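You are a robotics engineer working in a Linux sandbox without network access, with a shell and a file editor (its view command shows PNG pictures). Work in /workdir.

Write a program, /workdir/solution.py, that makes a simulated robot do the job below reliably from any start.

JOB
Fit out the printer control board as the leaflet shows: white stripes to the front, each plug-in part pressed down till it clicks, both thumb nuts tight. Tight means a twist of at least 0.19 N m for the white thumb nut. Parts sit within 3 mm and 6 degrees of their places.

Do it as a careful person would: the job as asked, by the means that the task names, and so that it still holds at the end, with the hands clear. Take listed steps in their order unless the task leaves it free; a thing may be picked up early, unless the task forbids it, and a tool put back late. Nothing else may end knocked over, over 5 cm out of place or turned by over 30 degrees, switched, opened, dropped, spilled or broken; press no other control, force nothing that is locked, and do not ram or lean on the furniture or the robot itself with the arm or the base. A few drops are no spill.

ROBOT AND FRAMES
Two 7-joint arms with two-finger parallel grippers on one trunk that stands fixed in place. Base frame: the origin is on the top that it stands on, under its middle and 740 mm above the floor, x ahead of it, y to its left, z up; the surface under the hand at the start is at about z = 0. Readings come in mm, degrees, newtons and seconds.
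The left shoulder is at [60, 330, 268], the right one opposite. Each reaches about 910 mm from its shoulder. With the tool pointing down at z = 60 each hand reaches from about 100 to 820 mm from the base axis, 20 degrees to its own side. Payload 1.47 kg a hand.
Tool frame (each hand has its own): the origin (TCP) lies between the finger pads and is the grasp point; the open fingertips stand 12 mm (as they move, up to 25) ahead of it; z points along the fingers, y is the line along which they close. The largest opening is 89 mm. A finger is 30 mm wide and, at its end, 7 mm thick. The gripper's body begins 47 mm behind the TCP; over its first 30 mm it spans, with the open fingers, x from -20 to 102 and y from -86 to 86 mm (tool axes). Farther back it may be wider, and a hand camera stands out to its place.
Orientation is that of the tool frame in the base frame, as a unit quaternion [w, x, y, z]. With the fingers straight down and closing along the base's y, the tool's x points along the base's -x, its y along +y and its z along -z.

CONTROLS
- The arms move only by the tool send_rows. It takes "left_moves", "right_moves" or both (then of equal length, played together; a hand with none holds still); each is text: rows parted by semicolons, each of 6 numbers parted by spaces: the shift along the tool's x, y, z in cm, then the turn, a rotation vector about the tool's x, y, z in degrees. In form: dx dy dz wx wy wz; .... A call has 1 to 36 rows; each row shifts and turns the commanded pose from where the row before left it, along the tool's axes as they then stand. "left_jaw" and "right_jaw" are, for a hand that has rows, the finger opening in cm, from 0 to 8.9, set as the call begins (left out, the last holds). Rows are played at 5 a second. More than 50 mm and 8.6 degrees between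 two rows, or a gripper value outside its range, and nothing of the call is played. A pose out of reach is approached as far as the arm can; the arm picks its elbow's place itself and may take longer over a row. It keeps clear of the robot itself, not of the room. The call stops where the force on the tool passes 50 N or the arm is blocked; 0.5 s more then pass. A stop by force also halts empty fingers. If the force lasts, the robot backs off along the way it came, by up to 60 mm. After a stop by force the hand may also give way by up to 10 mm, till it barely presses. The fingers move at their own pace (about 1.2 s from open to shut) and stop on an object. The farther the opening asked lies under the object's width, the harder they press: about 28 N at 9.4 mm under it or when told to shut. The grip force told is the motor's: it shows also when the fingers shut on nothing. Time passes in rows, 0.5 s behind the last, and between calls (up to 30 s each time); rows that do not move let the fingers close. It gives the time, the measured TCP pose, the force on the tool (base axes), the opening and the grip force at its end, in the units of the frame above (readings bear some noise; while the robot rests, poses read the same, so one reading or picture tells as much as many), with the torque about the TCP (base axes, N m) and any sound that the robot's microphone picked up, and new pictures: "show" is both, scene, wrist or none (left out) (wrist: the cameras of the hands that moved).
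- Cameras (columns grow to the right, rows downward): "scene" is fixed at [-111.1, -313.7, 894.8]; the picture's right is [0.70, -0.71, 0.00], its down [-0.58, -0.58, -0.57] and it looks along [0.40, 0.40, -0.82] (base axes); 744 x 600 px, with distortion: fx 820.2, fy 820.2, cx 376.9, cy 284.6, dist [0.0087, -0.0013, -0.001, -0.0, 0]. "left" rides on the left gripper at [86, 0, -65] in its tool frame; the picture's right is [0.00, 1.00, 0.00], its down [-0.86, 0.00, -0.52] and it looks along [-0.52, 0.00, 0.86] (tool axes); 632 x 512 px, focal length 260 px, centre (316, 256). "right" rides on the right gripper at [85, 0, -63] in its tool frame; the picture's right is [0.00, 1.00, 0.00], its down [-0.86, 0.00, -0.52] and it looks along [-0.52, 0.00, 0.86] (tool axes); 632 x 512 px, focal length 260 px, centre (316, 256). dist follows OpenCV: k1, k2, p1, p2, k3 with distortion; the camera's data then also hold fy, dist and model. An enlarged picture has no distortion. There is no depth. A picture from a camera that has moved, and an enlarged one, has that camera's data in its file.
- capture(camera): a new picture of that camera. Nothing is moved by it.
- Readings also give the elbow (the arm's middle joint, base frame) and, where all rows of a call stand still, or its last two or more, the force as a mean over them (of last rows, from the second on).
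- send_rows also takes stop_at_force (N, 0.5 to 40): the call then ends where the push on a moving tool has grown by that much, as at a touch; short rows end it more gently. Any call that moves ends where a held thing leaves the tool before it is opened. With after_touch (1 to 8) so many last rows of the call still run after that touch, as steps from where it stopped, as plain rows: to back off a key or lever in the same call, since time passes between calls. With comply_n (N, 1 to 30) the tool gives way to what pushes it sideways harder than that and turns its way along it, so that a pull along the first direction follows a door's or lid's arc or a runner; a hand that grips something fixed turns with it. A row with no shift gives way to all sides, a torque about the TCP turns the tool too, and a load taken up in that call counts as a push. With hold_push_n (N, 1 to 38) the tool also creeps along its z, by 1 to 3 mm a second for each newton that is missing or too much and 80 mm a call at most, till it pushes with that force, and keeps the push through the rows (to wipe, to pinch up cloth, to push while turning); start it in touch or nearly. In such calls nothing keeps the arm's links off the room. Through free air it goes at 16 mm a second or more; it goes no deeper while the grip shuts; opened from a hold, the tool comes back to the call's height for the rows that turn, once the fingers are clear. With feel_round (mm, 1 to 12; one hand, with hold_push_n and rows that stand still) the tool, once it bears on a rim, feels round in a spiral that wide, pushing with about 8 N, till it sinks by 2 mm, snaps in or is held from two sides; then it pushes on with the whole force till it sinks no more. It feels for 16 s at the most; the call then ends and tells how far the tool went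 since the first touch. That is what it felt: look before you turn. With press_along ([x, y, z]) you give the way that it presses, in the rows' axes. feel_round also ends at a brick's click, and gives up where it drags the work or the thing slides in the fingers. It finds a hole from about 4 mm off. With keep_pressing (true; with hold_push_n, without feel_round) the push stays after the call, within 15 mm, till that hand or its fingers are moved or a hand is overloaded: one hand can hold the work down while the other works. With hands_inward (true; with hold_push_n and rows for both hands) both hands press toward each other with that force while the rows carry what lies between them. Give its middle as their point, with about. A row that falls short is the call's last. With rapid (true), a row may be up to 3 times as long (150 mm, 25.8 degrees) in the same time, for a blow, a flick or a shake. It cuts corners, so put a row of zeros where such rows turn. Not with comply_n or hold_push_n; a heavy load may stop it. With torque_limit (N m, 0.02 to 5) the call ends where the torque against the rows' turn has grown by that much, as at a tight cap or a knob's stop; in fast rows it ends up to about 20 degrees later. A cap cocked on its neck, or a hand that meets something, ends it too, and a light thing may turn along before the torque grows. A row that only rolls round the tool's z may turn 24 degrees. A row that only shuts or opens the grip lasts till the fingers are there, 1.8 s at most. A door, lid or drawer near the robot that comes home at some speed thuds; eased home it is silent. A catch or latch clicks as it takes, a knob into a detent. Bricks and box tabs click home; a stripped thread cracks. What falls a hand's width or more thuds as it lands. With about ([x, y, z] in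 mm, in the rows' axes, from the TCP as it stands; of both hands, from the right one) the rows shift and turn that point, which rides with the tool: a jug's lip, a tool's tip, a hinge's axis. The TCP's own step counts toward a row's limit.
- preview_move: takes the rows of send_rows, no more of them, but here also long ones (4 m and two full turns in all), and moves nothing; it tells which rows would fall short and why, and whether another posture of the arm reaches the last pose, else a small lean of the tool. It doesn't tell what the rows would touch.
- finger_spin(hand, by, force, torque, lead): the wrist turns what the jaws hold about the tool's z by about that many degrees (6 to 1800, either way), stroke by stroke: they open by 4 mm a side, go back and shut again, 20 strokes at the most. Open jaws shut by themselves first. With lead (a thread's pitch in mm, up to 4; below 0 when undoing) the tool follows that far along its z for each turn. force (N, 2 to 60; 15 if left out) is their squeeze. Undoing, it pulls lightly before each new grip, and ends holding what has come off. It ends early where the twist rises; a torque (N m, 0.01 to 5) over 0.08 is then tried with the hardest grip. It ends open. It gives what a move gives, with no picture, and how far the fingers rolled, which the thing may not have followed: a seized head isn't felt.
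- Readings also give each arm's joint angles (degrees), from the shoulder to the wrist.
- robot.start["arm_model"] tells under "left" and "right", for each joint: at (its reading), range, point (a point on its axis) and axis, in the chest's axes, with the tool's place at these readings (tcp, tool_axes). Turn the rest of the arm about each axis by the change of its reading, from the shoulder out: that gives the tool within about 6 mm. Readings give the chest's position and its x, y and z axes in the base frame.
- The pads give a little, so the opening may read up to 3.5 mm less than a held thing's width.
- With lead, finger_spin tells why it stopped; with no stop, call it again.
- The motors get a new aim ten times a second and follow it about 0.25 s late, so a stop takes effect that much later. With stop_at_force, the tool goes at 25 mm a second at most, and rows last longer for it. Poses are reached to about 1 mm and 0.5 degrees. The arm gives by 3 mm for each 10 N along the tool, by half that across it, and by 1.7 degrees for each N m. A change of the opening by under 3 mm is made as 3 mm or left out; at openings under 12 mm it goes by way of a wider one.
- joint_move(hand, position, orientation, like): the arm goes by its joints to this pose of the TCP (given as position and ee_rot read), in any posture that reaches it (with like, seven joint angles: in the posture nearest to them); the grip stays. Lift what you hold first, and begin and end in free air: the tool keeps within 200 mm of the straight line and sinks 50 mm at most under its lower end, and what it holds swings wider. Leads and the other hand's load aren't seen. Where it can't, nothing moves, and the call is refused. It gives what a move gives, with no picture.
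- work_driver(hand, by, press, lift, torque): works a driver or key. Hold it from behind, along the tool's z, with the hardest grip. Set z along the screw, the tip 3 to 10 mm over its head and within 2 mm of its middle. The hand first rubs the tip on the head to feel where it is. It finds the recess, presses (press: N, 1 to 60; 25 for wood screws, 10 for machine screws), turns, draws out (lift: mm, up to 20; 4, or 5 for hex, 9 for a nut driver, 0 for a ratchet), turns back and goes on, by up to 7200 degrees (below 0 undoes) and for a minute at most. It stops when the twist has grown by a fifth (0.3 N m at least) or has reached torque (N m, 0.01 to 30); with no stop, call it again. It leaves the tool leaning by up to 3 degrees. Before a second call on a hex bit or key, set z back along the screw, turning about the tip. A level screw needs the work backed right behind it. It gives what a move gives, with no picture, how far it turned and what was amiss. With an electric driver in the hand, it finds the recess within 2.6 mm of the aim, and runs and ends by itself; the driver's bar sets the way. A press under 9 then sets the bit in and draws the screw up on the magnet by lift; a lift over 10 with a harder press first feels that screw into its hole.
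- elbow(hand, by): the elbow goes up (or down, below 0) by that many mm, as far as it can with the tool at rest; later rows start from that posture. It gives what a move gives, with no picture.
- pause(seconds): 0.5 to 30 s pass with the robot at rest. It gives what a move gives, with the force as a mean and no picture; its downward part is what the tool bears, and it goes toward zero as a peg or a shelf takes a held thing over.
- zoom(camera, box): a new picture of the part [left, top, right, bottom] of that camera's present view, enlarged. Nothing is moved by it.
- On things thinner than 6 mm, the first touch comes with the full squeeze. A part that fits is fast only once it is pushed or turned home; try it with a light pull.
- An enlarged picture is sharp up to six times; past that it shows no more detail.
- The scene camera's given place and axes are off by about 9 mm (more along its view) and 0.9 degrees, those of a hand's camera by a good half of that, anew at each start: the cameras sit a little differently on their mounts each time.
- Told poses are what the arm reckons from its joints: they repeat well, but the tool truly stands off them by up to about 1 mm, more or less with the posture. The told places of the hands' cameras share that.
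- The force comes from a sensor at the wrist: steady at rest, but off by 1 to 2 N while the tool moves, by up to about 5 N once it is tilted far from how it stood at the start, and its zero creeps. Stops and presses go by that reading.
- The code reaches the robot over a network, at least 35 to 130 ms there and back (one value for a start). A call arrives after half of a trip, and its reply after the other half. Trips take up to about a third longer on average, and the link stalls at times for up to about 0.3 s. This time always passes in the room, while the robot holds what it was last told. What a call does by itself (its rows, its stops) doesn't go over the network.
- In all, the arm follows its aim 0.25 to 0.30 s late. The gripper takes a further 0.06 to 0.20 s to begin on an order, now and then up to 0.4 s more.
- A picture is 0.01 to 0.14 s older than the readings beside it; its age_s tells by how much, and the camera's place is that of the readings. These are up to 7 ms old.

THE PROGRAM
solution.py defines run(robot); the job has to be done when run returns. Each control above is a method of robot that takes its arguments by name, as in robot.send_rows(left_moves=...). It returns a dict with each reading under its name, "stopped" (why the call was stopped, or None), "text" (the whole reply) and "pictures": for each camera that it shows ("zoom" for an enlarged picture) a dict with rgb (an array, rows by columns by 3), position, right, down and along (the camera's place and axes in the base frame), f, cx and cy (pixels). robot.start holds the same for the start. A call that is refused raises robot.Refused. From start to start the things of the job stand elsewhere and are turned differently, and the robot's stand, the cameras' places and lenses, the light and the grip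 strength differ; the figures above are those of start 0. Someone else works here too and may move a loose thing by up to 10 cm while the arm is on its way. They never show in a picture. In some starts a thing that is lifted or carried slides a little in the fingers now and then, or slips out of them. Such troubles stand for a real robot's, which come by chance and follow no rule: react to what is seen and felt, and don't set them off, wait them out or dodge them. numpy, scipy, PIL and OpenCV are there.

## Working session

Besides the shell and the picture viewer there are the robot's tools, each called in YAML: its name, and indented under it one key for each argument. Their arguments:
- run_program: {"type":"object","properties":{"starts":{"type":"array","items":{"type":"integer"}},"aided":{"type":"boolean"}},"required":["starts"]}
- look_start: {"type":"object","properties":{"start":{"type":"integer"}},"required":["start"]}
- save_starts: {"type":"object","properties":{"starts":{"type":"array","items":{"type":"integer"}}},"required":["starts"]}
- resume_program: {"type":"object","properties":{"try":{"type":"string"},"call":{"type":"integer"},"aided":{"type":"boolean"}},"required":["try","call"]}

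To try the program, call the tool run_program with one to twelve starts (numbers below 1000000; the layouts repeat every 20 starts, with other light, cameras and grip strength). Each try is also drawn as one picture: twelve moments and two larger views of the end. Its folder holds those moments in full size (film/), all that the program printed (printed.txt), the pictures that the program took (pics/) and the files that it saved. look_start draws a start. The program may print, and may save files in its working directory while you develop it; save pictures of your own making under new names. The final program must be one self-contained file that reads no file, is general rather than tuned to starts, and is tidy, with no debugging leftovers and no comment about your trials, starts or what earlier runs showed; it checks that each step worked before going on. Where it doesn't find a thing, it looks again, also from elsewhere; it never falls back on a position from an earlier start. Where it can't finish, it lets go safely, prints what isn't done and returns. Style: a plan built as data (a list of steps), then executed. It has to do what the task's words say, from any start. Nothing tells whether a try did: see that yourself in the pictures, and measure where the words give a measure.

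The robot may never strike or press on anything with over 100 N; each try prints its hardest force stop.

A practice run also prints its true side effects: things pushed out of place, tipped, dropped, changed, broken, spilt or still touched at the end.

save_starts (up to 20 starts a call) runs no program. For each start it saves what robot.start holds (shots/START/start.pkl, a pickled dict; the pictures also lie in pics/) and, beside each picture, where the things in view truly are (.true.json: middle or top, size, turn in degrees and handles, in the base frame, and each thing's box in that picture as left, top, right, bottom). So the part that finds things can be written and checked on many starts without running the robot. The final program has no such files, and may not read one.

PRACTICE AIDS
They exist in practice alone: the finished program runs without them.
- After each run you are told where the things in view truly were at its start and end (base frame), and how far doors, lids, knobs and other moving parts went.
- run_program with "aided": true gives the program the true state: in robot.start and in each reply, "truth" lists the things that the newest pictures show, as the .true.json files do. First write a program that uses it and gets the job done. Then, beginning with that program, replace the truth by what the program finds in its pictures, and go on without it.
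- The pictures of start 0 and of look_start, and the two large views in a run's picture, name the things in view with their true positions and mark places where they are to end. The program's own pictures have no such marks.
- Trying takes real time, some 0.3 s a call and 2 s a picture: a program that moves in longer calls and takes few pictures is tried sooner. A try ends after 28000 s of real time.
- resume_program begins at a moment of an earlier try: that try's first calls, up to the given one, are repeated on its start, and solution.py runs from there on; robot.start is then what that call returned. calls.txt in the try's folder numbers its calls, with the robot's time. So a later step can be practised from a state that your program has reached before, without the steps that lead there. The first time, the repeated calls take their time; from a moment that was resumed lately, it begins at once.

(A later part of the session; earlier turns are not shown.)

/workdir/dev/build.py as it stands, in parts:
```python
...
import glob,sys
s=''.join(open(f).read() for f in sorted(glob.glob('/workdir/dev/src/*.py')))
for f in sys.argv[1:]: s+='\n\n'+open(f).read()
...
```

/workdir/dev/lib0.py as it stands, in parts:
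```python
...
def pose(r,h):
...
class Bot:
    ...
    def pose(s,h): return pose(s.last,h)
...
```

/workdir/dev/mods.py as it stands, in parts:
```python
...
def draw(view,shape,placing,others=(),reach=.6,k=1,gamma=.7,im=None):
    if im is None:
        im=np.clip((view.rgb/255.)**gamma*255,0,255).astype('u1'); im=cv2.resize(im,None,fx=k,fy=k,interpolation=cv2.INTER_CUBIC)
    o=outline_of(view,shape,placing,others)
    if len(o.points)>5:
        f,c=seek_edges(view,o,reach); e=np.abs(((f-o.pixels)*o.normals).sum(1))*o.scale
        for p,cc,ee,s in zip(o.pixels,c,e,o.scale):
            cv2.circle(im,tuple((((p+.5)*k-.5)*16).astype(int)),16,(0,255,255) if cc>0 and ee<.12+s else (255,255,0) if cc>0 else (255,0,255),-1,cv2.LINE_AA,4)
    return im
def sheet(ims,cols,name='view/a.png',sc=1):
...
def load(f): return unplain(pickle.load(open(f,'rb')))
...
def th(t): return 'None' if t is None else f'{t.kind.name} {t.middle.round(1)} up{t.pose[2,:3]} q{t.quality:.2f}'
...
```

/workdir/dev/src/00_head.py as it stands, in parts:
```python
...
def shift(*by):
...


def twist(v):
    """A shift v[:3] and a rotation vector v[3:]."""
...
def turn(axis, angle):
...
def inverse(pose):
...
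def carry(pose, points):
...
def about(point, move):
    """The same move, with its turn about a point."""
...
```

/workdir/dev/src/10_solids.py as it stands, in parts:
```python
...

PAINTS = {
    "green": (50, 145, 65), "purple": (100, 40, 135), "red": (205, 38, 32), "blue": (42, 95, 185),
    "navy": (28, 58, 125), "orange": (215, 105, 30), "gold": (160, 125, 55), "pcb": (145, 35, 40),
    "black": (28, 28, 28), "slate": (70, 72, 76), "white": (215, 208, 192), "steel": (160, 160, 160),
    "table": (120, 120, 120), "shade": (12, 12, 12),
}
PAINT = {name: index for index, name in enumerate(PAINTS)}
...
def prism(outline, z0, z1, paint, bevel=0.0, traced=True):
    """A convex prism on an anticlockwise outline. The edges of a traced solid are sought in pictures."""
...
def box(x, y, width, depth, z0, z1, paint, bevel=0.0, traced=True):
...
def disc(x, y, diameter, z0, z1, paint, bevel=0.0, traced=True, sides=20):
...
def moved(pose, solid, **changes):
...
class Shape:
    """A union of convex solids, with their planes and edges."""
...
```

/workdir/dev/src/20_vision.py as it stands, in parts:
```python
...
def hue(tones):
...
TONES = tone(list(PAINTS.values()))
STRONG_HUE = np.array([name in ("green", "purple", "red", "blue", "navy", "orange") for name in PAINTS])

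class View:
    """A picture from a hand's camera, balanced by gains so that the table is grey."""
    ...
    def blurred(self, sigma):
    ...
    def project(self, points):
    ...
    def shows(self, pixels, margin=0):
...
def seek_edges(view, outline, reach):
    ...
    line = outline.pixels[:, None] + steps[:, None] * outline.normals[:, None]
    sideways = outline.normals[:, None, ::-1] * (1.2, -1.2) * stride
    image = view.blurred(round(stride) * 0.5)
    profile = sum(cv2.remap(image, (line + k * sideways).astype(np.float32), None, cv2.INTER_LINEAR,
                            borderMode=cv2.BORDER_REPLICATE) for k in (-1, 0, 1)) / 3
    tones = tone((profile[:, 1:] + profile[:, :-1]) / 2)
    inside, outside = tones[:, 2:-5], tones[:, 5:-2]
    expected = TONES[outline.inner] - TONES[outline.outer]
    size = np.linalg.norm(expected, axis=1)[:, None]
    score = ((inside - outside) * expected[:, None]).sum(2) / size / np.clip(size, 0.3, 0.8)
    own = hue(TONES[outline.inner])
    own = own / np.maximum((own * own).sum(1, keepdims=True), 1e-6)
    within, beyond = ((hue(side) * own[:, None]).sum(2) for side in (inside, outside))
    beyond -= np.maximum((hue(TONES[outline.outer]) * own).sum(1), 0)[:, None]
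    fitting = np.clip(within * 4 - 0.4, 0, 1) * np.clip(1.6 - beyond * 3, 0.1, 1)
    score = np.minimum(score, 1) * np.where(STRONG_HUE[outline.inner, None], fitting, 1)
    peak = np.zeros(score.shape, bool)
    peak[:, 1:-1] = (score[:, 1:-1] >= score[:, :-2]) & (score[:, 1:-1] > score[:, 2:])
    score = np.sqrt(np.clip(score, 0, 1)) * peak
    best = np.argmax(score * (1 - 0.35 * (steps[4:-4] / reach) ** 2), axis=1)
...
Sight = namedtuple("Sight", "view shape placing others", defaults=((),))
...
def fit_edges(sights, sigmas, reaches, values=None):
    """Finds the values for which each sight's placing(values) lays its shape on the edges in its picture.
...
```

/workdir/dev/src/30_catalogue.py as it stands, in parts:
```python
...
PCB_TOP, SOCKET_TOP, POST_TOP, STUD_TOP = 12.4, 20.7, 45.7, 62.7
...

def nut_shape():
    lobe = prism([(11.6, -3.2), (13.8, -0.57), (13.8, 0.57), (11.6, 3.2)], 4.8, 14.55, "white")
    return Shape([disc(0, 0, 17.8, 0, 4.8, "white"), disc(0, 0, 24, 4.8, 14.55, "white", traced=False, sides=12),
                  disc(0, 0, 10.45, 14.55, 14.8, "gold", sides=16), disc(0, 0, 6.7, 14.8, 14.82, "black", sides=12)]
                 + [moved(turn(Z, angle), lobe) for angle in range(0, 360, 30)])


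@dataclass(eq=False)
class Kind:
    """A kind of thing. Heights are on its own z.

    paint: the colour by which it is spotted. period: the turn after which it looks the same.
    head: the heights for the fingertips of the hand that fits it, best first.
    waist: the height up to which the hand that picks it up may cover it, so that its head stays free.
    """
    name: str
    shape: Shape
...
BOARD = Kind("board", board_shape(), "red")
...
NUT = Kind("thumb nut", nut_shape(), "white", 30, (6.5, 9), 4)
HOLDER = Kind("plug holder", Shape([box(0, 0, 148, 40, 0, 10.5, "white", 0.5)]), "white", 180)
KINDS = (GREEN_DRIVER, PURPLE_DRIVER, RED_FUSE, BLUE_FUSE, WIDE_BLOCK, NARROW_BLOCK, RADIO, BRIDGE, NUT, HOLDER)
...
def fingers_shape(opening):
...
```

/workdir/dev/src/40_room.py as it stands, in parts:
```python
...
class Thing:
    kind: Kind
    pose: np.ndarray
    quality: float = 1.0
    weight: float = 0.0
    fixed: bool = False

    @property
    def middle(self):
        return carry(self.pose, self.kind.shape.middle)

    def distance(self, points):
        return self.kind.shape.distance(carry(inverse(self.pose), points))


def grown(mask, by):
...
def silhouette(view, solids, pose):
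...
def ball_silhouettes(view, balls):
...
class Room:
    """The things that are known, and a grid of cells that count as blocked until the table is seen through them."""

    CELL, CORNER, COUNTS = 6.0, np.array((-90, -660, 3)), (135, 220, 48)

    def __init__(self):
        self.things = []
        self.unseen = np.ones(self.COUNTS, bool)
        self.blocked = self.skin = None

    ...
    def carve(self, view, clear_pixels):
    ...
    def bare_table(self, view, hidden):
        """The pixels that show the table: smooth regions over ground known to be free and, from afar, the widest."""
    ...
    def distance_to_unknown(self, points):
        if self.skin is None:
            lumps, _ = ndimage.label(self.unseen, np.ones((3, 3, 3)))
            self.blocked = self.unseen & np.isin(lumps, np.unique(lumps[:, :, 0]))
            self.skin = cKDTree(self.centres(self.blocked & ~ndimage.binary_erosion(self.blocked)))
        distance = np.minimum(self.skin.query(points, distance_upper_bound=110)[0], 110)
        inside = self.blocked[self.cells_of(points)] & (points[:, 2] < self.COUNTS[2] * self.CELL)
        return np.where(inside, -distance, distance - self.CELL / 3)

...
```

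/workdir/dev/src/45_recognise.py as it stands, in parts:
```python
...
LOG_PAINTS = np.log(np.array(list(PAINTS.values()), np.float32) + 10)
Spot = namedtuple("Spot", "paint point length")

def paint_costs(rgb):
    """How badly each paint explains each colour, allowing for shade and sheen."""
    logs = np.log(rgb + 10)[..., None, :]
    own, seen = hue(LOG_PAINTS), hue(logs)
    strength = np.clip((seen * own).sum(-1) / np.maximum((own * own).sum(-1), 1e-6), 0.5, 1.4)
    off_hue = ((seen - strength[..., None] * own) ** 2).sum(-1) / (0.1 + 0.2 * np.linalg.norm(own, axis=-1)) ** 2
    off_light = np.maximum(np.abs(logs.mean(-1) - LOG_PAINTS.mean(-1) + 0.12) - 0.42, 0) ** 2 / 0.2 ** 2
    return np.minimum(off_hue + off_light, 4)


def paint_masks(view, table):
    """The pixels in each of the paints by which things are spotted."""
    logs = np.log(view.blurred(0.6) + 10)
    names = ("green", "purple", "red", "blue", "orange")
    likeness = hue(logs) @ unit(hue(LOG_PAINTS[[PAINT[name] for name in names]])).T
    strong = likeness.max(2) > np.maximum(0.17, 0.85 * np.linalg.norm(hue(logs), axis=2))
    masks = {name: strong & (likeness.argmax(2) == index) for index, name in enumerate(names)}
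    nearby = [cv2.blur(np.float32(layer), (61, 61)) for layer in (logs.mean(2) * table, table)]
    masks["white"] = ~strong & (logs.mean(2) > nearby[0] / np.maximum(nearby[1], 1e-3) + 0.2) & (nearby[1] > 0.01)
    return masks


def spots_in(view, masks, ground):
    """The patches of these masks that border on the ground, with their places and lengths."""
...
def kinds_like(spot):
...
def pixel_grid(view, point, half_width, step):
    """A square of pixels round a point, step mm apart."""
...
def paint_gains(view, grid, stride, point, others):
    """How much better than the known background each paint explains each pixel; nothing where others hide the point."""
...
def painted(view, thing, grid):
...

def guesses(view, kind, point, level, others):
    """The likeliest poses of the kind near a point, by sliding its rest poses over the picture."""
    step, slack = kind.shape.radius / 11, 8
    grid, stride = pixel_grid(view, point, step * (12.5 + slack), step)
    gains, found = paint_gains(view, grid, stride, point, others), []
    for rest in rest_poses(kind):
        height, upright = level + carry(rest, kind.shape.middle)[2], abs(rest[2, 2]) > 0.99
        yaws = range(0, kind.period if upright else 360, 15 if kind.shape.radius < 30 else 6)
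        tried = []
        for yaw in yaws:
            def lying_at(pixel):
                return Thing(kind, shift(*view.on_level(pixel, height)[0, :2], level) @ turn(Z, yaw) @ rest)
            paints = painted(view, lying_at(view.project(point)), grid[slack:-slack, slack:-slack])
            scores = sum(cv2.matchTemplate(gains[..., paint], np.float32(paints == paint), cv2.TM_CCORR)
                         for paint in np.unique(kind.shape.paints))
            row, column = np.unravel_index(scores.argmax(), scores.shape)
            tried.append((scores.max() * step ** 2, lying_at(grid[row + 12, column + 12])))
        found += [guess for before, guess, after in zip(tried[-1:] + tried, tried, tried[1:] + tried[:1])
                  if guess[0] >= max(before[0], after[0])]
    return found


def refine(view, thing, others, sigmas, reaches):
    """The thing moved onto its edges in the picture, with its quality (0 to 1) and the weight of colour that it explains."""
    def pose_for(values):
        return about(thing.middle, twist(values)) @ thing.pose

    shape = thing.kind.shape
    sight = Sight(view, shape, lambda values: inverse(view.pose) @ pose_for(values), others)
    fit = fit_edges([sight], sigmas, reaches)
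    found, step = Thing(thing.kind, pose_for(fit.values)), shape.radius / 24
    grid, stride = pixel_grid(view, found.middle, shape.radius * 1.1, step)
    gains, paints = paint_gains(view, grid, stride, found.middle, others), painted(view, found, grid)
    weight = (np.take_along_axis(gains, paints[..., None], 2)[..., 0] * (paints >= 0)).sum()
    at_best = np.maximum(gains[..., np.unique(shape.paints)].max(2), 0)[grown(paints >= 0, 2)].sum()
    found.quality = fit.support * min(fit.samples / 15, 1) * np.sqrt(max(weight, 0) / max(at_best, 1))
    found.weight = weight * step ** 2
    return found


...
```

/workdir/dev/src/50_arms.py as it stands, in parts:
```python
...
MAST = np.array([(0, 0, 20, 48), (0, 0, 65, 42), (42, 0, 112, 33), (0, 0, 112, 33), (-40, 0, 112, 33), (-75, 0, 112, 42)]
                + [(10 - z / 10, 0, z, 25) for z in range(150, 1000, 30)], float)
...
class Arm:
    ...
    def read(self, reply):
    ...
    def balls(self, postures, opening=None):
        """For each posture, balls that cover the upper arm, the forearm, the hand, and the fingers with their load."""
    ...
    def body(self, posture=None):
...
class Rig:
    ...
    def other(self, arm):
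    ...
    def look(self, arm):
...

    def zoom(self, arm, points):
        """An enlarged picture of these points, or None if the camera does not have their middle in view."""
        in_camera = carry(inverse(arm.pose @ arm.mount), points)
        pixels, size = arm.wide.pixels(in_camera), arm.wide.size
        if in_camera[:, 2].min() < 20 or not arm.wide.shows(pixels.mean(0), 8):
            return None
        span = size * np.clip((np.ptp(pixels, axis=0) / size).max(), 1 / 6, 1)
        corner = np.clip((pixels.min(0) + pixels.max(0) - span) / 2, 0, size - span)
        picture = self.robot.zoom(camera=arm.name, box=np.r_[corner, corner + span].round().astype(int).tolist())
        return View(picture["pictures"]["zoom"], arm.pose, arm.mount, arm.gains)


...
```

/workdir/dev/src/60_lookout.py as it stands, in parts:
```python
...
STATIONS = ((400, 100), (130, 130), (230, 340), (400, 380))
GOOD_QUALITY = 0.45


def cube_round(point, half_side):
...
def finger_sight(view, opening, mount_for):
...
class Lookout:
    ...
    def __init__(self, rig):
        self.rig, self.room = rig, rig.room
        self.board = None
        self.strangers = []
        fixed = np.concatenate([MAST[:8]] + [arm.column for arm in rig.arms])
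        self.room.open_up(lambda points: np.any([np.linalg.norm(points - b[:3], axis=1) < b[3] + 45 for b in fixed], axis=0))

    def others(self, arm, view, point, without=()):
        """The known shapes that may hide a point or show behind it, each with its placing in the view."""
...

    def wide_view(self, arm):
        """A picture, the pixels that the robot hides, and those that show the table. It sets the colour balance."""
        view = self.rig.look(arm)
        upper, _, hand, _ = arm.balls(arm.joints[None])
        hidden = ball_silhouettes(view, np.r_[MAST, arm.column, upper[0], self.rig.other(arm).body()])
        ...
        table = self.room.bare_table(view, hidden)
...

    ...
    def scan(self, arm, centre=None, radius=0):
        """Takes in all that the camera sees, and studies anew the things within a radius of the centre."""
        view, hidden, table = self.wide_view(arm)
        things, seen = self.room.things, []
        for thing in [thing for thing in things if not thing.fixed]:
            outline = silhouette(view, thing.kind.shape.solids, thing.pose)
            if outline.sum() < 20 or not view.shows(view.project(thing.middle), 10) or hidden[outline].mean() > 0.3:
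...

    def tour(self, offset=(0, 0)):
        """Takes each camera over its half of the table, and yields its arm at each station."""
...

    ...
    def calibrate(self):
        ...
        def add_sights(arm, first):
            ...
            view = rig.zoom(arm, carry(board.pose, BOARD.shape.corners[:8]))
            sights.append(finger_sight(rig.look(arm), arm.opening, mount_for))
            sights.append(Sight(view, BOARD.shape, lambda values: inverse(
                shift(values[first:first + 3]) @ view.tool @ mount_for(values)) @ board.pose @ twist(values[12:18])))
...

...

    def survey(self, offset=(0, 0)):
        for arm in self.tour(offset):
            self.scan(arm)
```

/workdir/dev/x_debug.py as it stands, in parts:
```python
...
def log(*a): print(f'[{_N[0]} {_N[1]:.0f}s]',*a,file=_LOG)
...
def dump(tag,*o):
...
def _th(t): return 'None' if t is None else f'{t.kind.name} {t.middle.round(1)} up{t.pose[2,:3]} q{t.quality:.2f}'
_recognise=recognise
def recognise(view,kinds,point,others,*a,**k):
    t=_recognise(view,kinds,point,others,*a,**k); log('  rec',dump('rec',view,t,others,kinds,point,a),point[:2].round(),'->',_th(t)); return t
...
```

View /workdir/view/a.png

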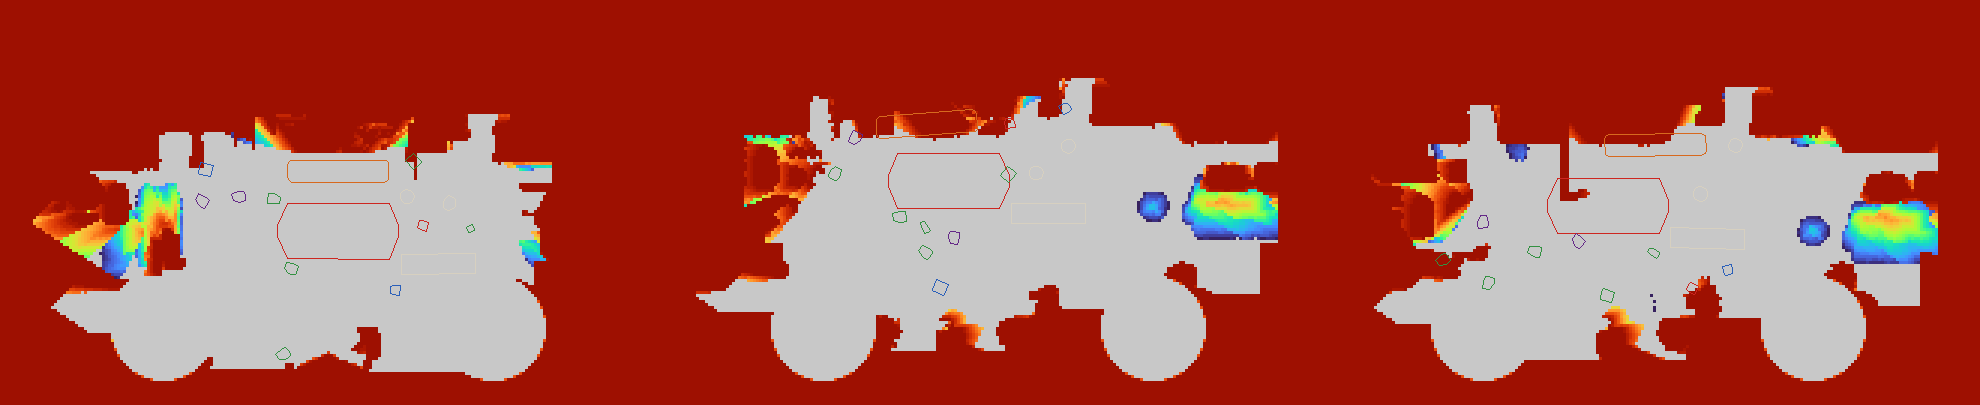

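```bash
cd /workdir && cat > dev/show.py <<'EOF'
"""show.py rundir n n n ... [-r redo] [-c crop]"""
import sys; sys.path.insert(0,'/workdir/dev')
from mods import *
a=sys.argv[1:]; redo='-r' in a; ims=[]; crop='-c' in a
for n in a:
    if n[0]=='-': continue
    if 'start' in n: d='runs/'+n; continue
    f=glob.glob(f'{d}/dump/{int(n):03d}_*')[0]; o=load(f); v=o[0]; t=o[1] if len(o)>1 else None; oth=[tuple(x) for x in o[2]] if len(o)>2 else []
    if redo and 'rec' in f: t=recognise(v,o[3],o[4],oth,*o[5])
    k=2 if crop else 1
    im=draw(v,t.kind.shape,inverse(v.pose)@t.pose,oth,k=k,gamma=.9) if t else cv2.resize(v.rgb.clip(0,255).astype('u1'),None,fx=k,fy=k)
    if crop: im=im[256:768,316:948].copy()
    cv2.putText(im,f'{n} {th(t)}',(4,20),0,.55,(255,255,0),2); ims.append(im)
sheet(ims,min(len(ims),2 if len(ims)==4 else 3 if len(ims)<10 else 4),sc=1 if len(ims)<5 else .8 if len(ims)<10 else .7)
EOF
sed -i 's/im=np.clip((view.rgb\/255.)\*\*gamma/im=np.clip((np.maximum(view.rgb,0)\/255.)**gamma/' dev/mods.py; python3 dev/show.py 008_start4 7 13 29 14 34 12 5 30 44 -c
```

```text
(no output)
```

View /workdir/view/a.png

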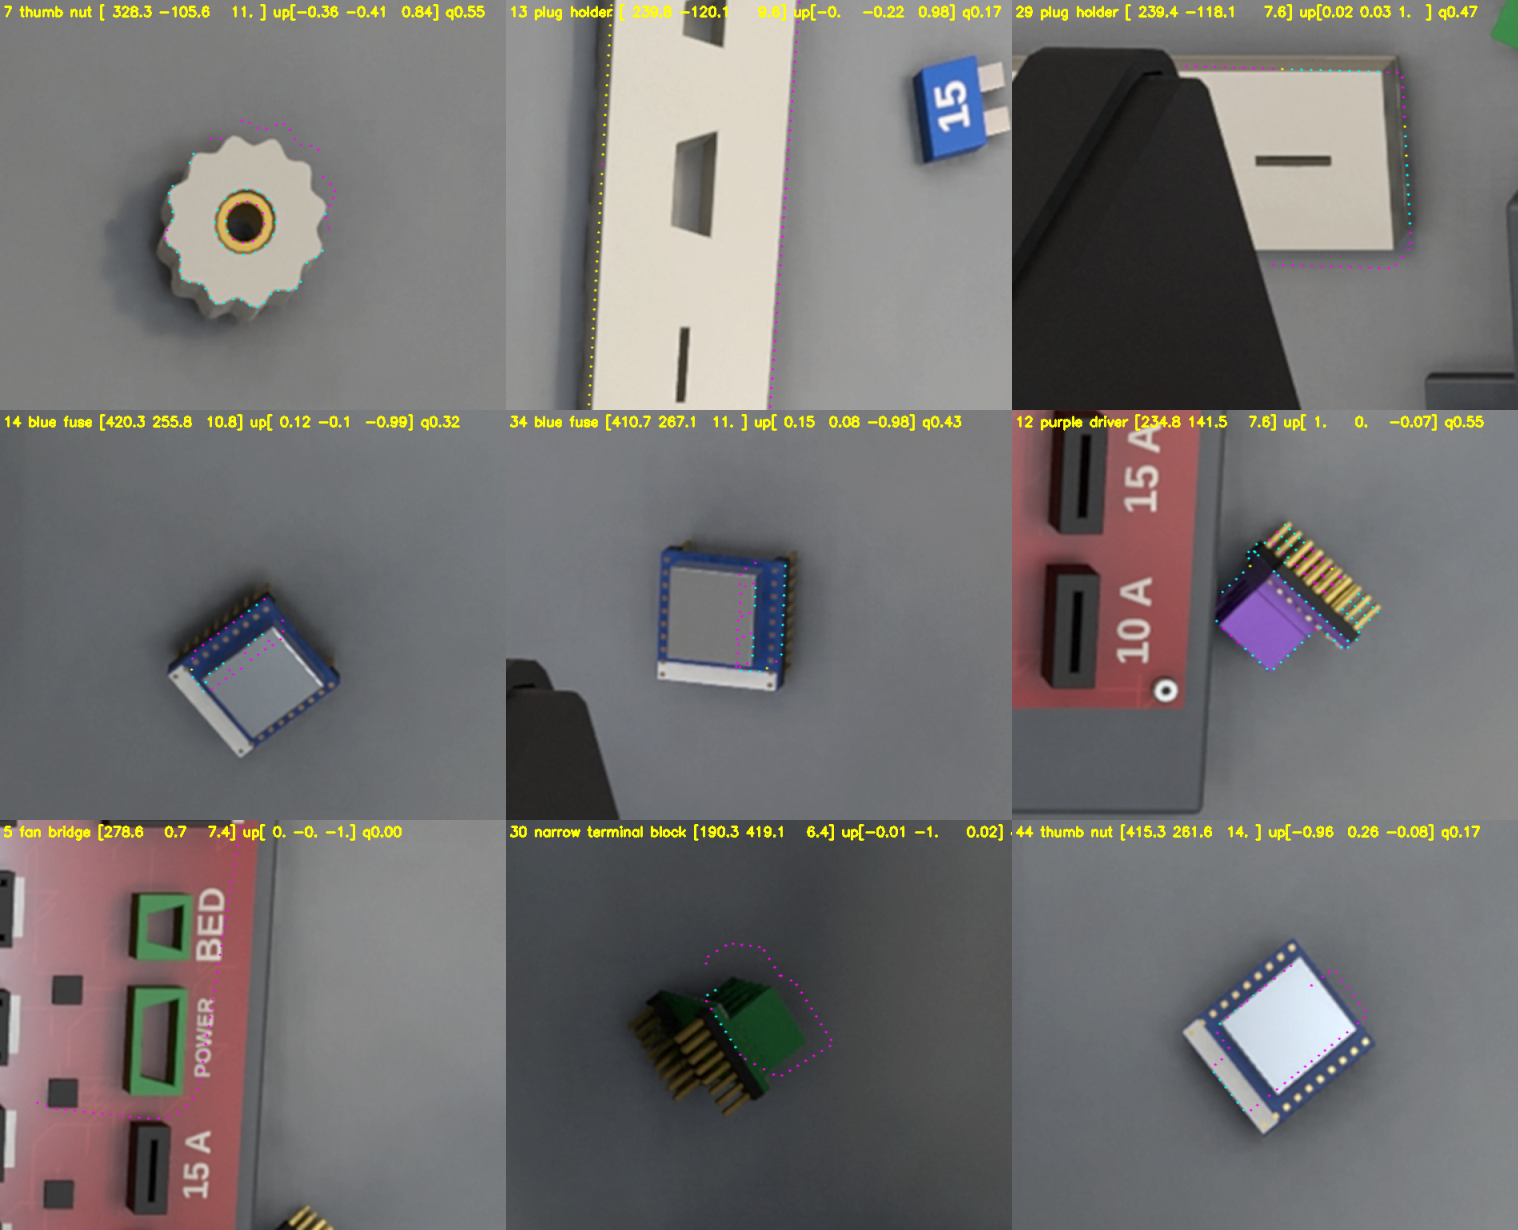

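```bash
cd /workdir && sed -i 's/"steel"/"pale"/g' dev/src/*.py && python3 - <<'EOF'
p='dev/src/10_solids.py'; s=open(p).read()
s=s.replace('"pale": (160, 160, 160)','"pale": (140, 138, 134)').replace('"black": (28, 28, 28)','"black": (34, 34, 34)')
s=s.replace('PAINTS = {','# "pale" stands for steel and for the sides of white things, which may show darker or brighter than the table.\nPAINTS = {')
open(p,'w').write(s)

p='dev/src/20_vision.py'; s=open(p).read()
s=s.replace('''STRONG_HUE =''','''GREYISH = np.array([name in ("pale", "white", "table", "slate") for name in PAINTS])
STRONG_HUE =''')
s=s.replace('''    own = hue(TONES[outline.inner])
''','''    pale = (outline.inner == PAINT["pale"]) | (outline.outer == PAINT["pale"])
    either_way = pale & GREYISH[outline.inner] & GREYISH[outline.outer]
    score = np.where(either_way[:, None], np.linalg.norm(inside - outside, axis=2) / 0.3, score)
    own = hue(TONES[outline.inner])
''')
s=s.replace('''    size = np.linalg.norm(expected, axis=1)[:, None]''','''    size = np.linalg.norm(expected, axis=1)[:, None] + 1e-6''')
open(p,'w').write(s)

p='dev/src/30_catalogue.py'; s=open(p).read()
a=s.index('def nut_shape'); b=s.index('@dataclass')
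s=s[:a]+'''def nut_shape():
    lobe = [(11.6, -3.2), (13.8, -0.57), (13.8, 0.57), (11.6, 3.2)]
    solids = [disc(0, 0, 17.8, 0, 4.8, "pale", sides=12), disc(0, 0, 10.45, 14.55, 14.8, "gold", sides=16),
              disc(0, 0, 6.7, 14.8, 14.82, "black", traced=False, sides=12),
              disc(0, 0, 6.7, -0.02, 0, "black", traced=False, sides=12)]
    for z0, z1, paint in ((4.8, 14.5, "pale"), (14.5, 14.55, "white")):
        solids.append(disc(0, 0, 24, z0, z1, paint, traced=False, sides=12))
        solids += [moved(turn(Z, angle), prism(lobe, z0, z1, paint)) for angle in range(15, 360, 30)]
    return Shape(solids)


def holder_shape():
    return Shape([box(0, 0, 148, 40, 0, 10.45, "pale"), box(0, 0, 148, 40, 10.45, 10.5, "white")])


'''+s[b:]
s=s.replace('Shape([box(0, 0, 148, 40, 0, 10.5, "white", 0.5)])','holder_shape()')
open(p,'w').write(s)

p='dev/src/40_room.py'; s=open(p).read()
s=s.replace('''            lumps, _ = ndimage.label(self.unseen, np.ones((3, 3, 3)))
            self.blocked = self.unseen & np.isin(lumps, np.unique(lumps[:, :, 0]))
''','''            self.blocked = self.unseen.copy()
            for layer in range(1, self.COUNTS[2]):
                self.blocked[..., layer] &= grown(self.blocked[..., layer - 1], 1)
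''')
s=s.replace('''    """The things that are known, and a grid of cells that count as blocked until the table is seen through them."""''','''    """The things that are known, and a grid of cells for all else.

    A cell is blocked if the table was never seen through it and it rests on blocked cells.
    """''')
s=s.replace("    fixed: bool = False\n","    fixed: bool = False\n    shots: tuple = ()\n")
open(p,'w').write(s)

p='dev/src/45_recognise.py'; s=open(p).read()
s=s.replace('''Spot = namedtuple("Spot", "paint point length")''','''LIGHT_RANGE = np.array([0.75 if name == "pale" else 0.42 for name in PAINTS], np.float32)
Spot = namedtuple("Spot", "paint point length")
Shot = namedtuple("Shot", "view others")''')
s=s.replace("+ 0.12) - 0.42, 0)","+ 0.12) - LIGHT_RANGE, 0)")
a=s.index('def refine')
s=s[:a]+'''def colour_match(view, others, thing):
    """The weight of colour that the thing explains in a picture, and its share of what lies there."""
    shape = thing.kind.shape
    step = shape.radius / 22
    grid, stride = pixel_grid(view, thing.middle, shape.radius * 1.1, step)
    gains, paints = paint_gains(view, grid, stride, thing.middle, others), painted(view, thing, grid)
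    weight = max((np.take_along_axis(gains, paints[..., None], 2)[..., 0] * (paints >= 0)).sum(), 0)
    at_best = np.maximum(gains[..., np.unique(shape.paints)].max(2), 0)[grown(paints >= 0, 2)].sum()
    return weight * step ** 2, weight / max(at_best, 1)


def refine(shots, thing, sigmas, reaches):
    """The thing moved onto its edges in these shots. The first counts as exact; the others may be a little off."""
    middle = thing.middle

    def pose_for(values):
        return about(middle, twist(values[:6])) @ thing.pose

    def sight(index, view, others):
        back = inverse(view.pose)
        return Sight(view, thing.kind.shape, others=others, placing=lambda values: back @ shift(
            values[3 * index + 3:][:3] * (index > 0)) @ pose_for(values))

    sights = [sight(index, *shot) for index, shot in enumerate(shots)]
    fit = fit_edges(sights, np.r_[sigmas, [0.4] * 3 * (len(shots) - 1)], reaches)
    found = Thing(thing.kind, pose_for(fit.values), shots=tuple(shots))
    found.weight, share = np.mean([colour_match(*shot, found) for shot in shots], axis=0)
    found.quality = fit.support * min(fit.samples / 15, 1) * np.sqrt(share)
    return found


def settled(thing):
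    """The thing slid along the line of sight till it lies on the table, if it is about there or under it."""
    lowest = carry(thing.pose, thing.kind.shape.corners)[:, 2].min()
    if lowest < 3:
        sight = thing.middle - thing.shots[0].view.pose[:3, 3]
        thing.pose = shift(-sight * lowest / sight[2]) @ thing.pose
        thing.quality /= max(1, -lowest / 3)
    return thing


def recognise(shots, kinds, point, levels=(0,)):
    """The thing of one of these kinds that explains the shots best near a point, or None."""
    ranked = [sorted(guesses(*shots[0], kind, point, level), key=lambda guess: -guess[0])[:4]
              for kind in kinds for level in levels]
    best, found = max((group[0][0] for group in ranked), default=0), []
    for score, guess in itertools.chain(*ranked):
        if score > 0.6 * max(best, 1):
            size = guess.kind.shape.radius
            sigmas, reaches = (5, 5, 2.5, 150 / size, 150 / size, 12), (size / 14 + 1.5, 2, 1.2, 0.7, 0.5)
            found.append(settled(refine(shots, guess, sigmas, reaches)))
    return max(found, key=lambda thing: thing.weight * (0.3 + thing.quality), default=None)
'''
s=s.replace("def guesses(view, kind, point, level, others):","def guesses(view, others, kind, point, level):")
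s=s.replace('''def paint_masks(view, table):
    """The pixels in each of the paints by which things are spotted."""''','''def table_light(view, table):
    """For each pixel, how bright the table is round it, as a multiple of its usual grey."""
    light = view.rgb.mean(2) / PAINTS["table"][0]
    sums = [cv2.blur(np.float32(layer), (51, 51)) + 0.002 for layer in (light * table, table)]
    return sums[0] / sums[1]


def paint_masks(view, light):
    """The pixels in each of the paints by which things are spotted."""''')
a=s.index('    nearby = [cv2.blur'); b=s.index('    return masks')
s=s[:a]+'''    masks["white"] = ~strong & (view.blurred(0.6).mean(2) > 1.25 * light * PAINTS["table"][0])
'''+s[b:]
s=s.replace("    logs = np.log(view.blurred(0.6) + 10)\n","    logs = np.log(view.blurred(0.6) / light[..., None] + 10)\n")
open(p,'w').write(s)

p='dev/src/50_arms.py'; s=open(p).read()
s=s.replace("def zoom(self, arm, points):","def zoom(self, arm, points, light=1.0):")
s=s.replace('''return View(picture["pictures"]["zoom"], arm.pose, arm.mount, arm.gains)''','''return View(picture["pictures"]["zoom"], arm.pose, arm.mount, arm.gains / light)''')
open(p,'w').write(s)

p='dev/src/60_lookout.py'; s=open(p).read()
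a=s.index('    def wide_view'); b=s.index('    def tour')
s=s[:a]+'''    def overview(self, arm):
        """A whole picture and what its pixels show. It also sets the camera's colour balance."""
        view = self.rig.look(arm)
        hidden = ball_silhouettes(view, np.r_[MAST, arm.column, arm.balls(arm.joints[None])[0][0], self.rig.other(arm).body()])
        hidden |= grown(silhouette(view, fingers_shape(arm.opening).solids, arm.pose), 5)
        hidden[int(view.project(carry(arm.pose, (22, 0, -32)))[1]):] = True
        table = self.room.bare_table(view, hidden)
        if table.mean() > 0.05:
            change = np.float32(PAINTS["table"] / np.median(view.rgb[table], axis=0))
            arm.gains, view.rgb, view.blurs = arm.gains * change, view.rgb * change, {}
        return Overview(arm, view, hidden, table, table_light(view, table))

    def study(self, overview, kinds, point, known=None):
        """The thing of one of these kinds at a point, from an enlarged picture and those of a known thing; or None."""
        column, row = np.clip(overview.view.project(point), 0, overview.view.size - 1).astype(int)
        half_side = max(kind.shape.radius for kind in kinds) * 0.7 + 10
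        view = self.rig.zoom(overview.arm, cube_round(point, half_side), overview.light[row, column])
        if view is None:
            return None
        shots = [Shot(view, self.others(overview.arm, view, point, without=[known]))]
        on_board = self.board and self.board.distance(np.array([[*point[:2], 5]]))[0] < -4
        levels = (0, PCB_TOP, SOCKET_TOP) if on_board else (0,)
        thing = recognise(shots + list(known.shots[:2] if known else ()), kinds, point, levels)
        if known and known.shots and not (thing and thing.quality > SURE):
            thing = max([thing, recognise(shots, kinds, point, levels)], key=lambda found: found.quality if found else 0)
        return thing if thing and thing.quality > LIKELY else None

    def review(self, overview, is_wanted):
        """Forgets the things that are gone from their places, and studies anew those that are wanted or unsure."""
        view, seen = overview.view, []
        for thing in [thing for thing in self.room.things if not thing.fixed]:
            outline = silhouette(view, thing.kind.shape.solids, thing.pose)
            if outline.sum() < 20 or not view.shows(view.project(thing.middle), 10) or overview.hidden[outline].mean() > 0.3:
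                continue
            if overview.table[outline].mean() > 0.5:
                self.room.things.remove(thing)
            elif is_wanted(thing):
                kinds = [kind for kind in KINDS if kind.paint == thing.kind.paint
                         and 0.5 < kind.shape.radius / thing.kind.shape.radius < 2]
                again = self.study(overview, kinds, thing.middle, thing)
                if again:
                    vars(thing).update(vars(again))
                    seen.append(thing)
        return seen

    def discover(self, overview, within, search_board):
        """Studies the spots of colour that no known thing explains."""
        view, things, tried = overview.view, self.room.things, []
        masks, board = paint_masks(view, overview.light), silhouette(view, BOARD.shape.solids, self.board.pose)
        sockets = [solid for solid in BOARD.shape.solids if solid.paint == PAINT["green"]]
        masks["green"] &= ~grown(silhouette(view, sockets, self.board.pose), 3)
        for name in ("red",) if search_board else ("red", "orange", "white"):
            masks[name] &= ~grown(board, 2)
        while True:
            known = [silhouette(view, thing.kind.shape.solids, thing.pose) for thing in things if thing is not self.board]
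            new = ~grown(np.any(known + [overview.hidden], axis=0), 3)
            spots = spots_in(view, {name: mask & new for name, mask in masks.items()}, overview.table | board)
            spot = next((spot for spot in spots if kinds_like(spot) and within(spot.point)
                         and all(np.linalg.norm(spot.point - point) > 12 for point in tried)), None)
            if spot is None:
                return
            tried.append(spot.point)
            thing = self.study(overview, kinds_like(spot), spot.point)
            if thing and all(other.distance(thing.middle[None])[0] > 1 for other in things):
                things.append(thing)

    def scan(self, arm, centre, radius, is_wanted=lambda thing: thing.quality < SURE, search_board=False):
        """Takes in what the camera sees within a radius of the centre. Returns the known things that it saw anew."""
        def within(point):
            return np.linalg.norm((point - centre)[:2]) < radius

        overview = self.overview(arm)
        seen = self.review(overview, lambda thing: within(thing.middle) and is_wanted(thing))
        self.discover(overview, within, search_board)
        outlines = [silhouette(overview.view, thing.kind.shape.solids, thing.pose) for thing in self.room.things]
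        self.room.carve(overview.view, (overview.table | grown(np.any(outlines, axis=0), 7)) & ~overview.hidden)
        return seen

'''+s[b:]
s=s.replace("GOOD_QUALITY = 0.45\n",'LIKELY, SURE = 0.45, 0.65\nOverview = namedtuple("Overview", "arm view hidden table light")\n')
s=s.replace("        self.strangers = []\n","")
s=s.replace('''            view, hidden, table = self.wide_view(arm)
            self.room.carve(view, table)
            for spot in spots_in(view, {"red": grown(paint_masks(view, table)["red"] & ~hidden, 3)}, table):
                board = 130 < spot.length < 210 and self.study(arm, [BOARD], spot.point)''','''            _, view, hidden, table, light = overview = self.overview(arm)
            self.room.carve(view, table)
            for spot in spots_in(view, {"red": grown(paint_masks(view, light)["red"] & ~hidden, 3)}, table):
                board = 130 < spot.length < 210 and self.study(overview, [BOARD], spot.point)''')
s=s.replace('''            sights.append(finger_sight(rig.look(arm), arm.opening, mount_for))
''','''            overview = self.overview(arm)
            self.room.carve(overview.view, overview.table)
            sights.append(finger_sight(overview.view, arm.opening, mount_for))
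''')
s=s.replace('''    def survey(self, offset=(0, 0)):
        for arm in self.tour(offset):
            self.scan(arm)''','''    def survey(self, offset=(0, 0)):
        for arm in self.tour(offset):
            self.scan(arm, carry(arm.pose @ arm.mount, (0, 0, 440)), 230)''')
open(p,'w').write(s)

p='dev/x_debug.py'; s=open(p).read()
a=s.index('def recognise'); b=s.index('_call=')
s=s[:a]+'''def recognise(shots,kinds,point,*a):
    t=_recognise(shots,kinds,point,*a); log('  rec',dump('rec',shots[0][0],t,shots[0][1],kinds,point,a,shots[1:]),len(shots),point[:2].round(),'->',_th(t)); return t
'''+s[b:]
open(p,'w').write(s)
p='dev/show.py'; s=open(p).read()
s=s.replace("t=recognise(v,o[3],o[4],oth,*o[5])","t=recognise([Shot(v,oth)]+[Shot(*x) for x in (o[6] if len(o)>6 else [])],o[3],o[4],*o[5])")
open(p,'w').write(s)
EOF
cat > dev/t1.py <<'EOF'
import sys; sys.path.insert(0,'dev')
from mods import *
for n in (14,34):
    v,t,oth,kinds,pt,a=load(glob.glob(f'runs/008_start4/dump/{n:03d}_*')[0]); print([k.name for k in kinds],pt)
    for k in kinds:
        for sc,g in sorted(guesses(v,oth,k,pt,0),key=lambda g:-g[0])[:4]:
            f=settled(refine([Shot(v,oth)],g,(5,5,2.5,8,8,12),(2.8,2,1.2,.7,.5))); print(round(sc),th(g),'->',th(f),round(f.weight))
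print(v.rgb[256,:,:][300:380:4].round())
EOF
python3 dev/t1.py; python3 dev/show.py 008_start4 7 13 29 14 34 12 -c -r
```

```text
['blue fuse'] [415.47 248.64  10.  ]
146 blue fuse [420.5 256.9   9.5] up[ 0. -0. -1.] q1.00 -> blue fuse [420.3 256.1  10. ] up[ 0.03 -0.1  -0.99] q0.21 150
108 blue fuse [420.5 252.9   9.5] up[0. 0. 1.] q1.00 -> blue fuse [420.4 253.8  10.5] up[0.16 0.03 0.99] q0.18 100
89 blue fuse [410.5 256.9   9.5] up[ 0. -0. -1.] q1.00 -> blue fuse [410.5 258.4   9.8] up[ 0.03  0.04 -1.  ] q0.15 53
82 blue fuse [413.  255.6   9.5] up[ 0. -0. -1.] q1.00 -> blue fuse [413.6 257.8   9.6] up[ 0.   -0.04 -1.  ] q0.00 0
['blue fuse', 'radio module'] [408.38 268.85  10.  ]
187 blue fuse [411.3 266.2   9.5] up[ 0. -0. -1.] q1.00 -> blue fuse [411.2 267.    9.8] up[ 0.02  0.08 -1.  ] q0.37 198
137 blue fuse [406.8 268.9   9.5] up[0. 0. 1.] q1.00 -> blue fuse [405.3 269.3  10.1] up[-0.09 -0.    1.  ] q0.27 109
73 blue fuse [409.  257.5   9.5] up[ 0. -0. -1.] q1.00 -> blue fuse [410.3 255.7  10.3] up[ 0.07  0.11 -0.99] q0.09 72
58 blue fuse [413.4 271.4   9.5] up[-1.  0.  0.] q1.00 -> blue fuse [413.1 270.9   9.6] up[-1.   -0.01 -0.01] q0.05 32
119 radio module [416.7 262.    7.2] up[0. 0. 1.] q1.00 -> radio module [416.6 262.6   7.3] up[-0.01 -0.01  1.  ] q0.53 300
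-3 radio module [416.5 259.8   7.2] up[0. 0. 1.] q1.00 -> radio module [415.2 259.7   9.8] up[-0.11 -0.13  0.98] q0.00 0
-35 radio module [416.7 262.    7.2] up[0. 0. 1.] q1.00 -> radio module [415.4 262.2   8.7] up[ 0.04 -0.1   0.99] q0.00 0
-46 radio module [415.4 260.9   7.2] up[0. 0. 1.] q1.00 -> radio module [412.6 262.7  10.4] up[ 0.09 -0.21  0.97] q0.00 0
[[111. 110. 110.]
 [110. 110. 110.]
 [111. 110. 110.]
 [ 92.  96. 105.]
 [ 30.  45.  82.]
 [ 21.  46.  99.]
 [ 24.  45.  95.]
 [ 28.  52. 106.]
 [ 21.  24.  31.]
 [ 48.  42.  29.]
 [ 62.  64.  65.]
 [ 75.  78.  80.]
 [ 82.  84.  88.]
 [ 86.  89.  92.]
 [ 90.  91.  96.]
 [ 92.  95.  99.]
 [100. 102. 105.]
 [101. 104. 108.]
 [102. 104. 109.]
 [104. 105. 109.]]
```

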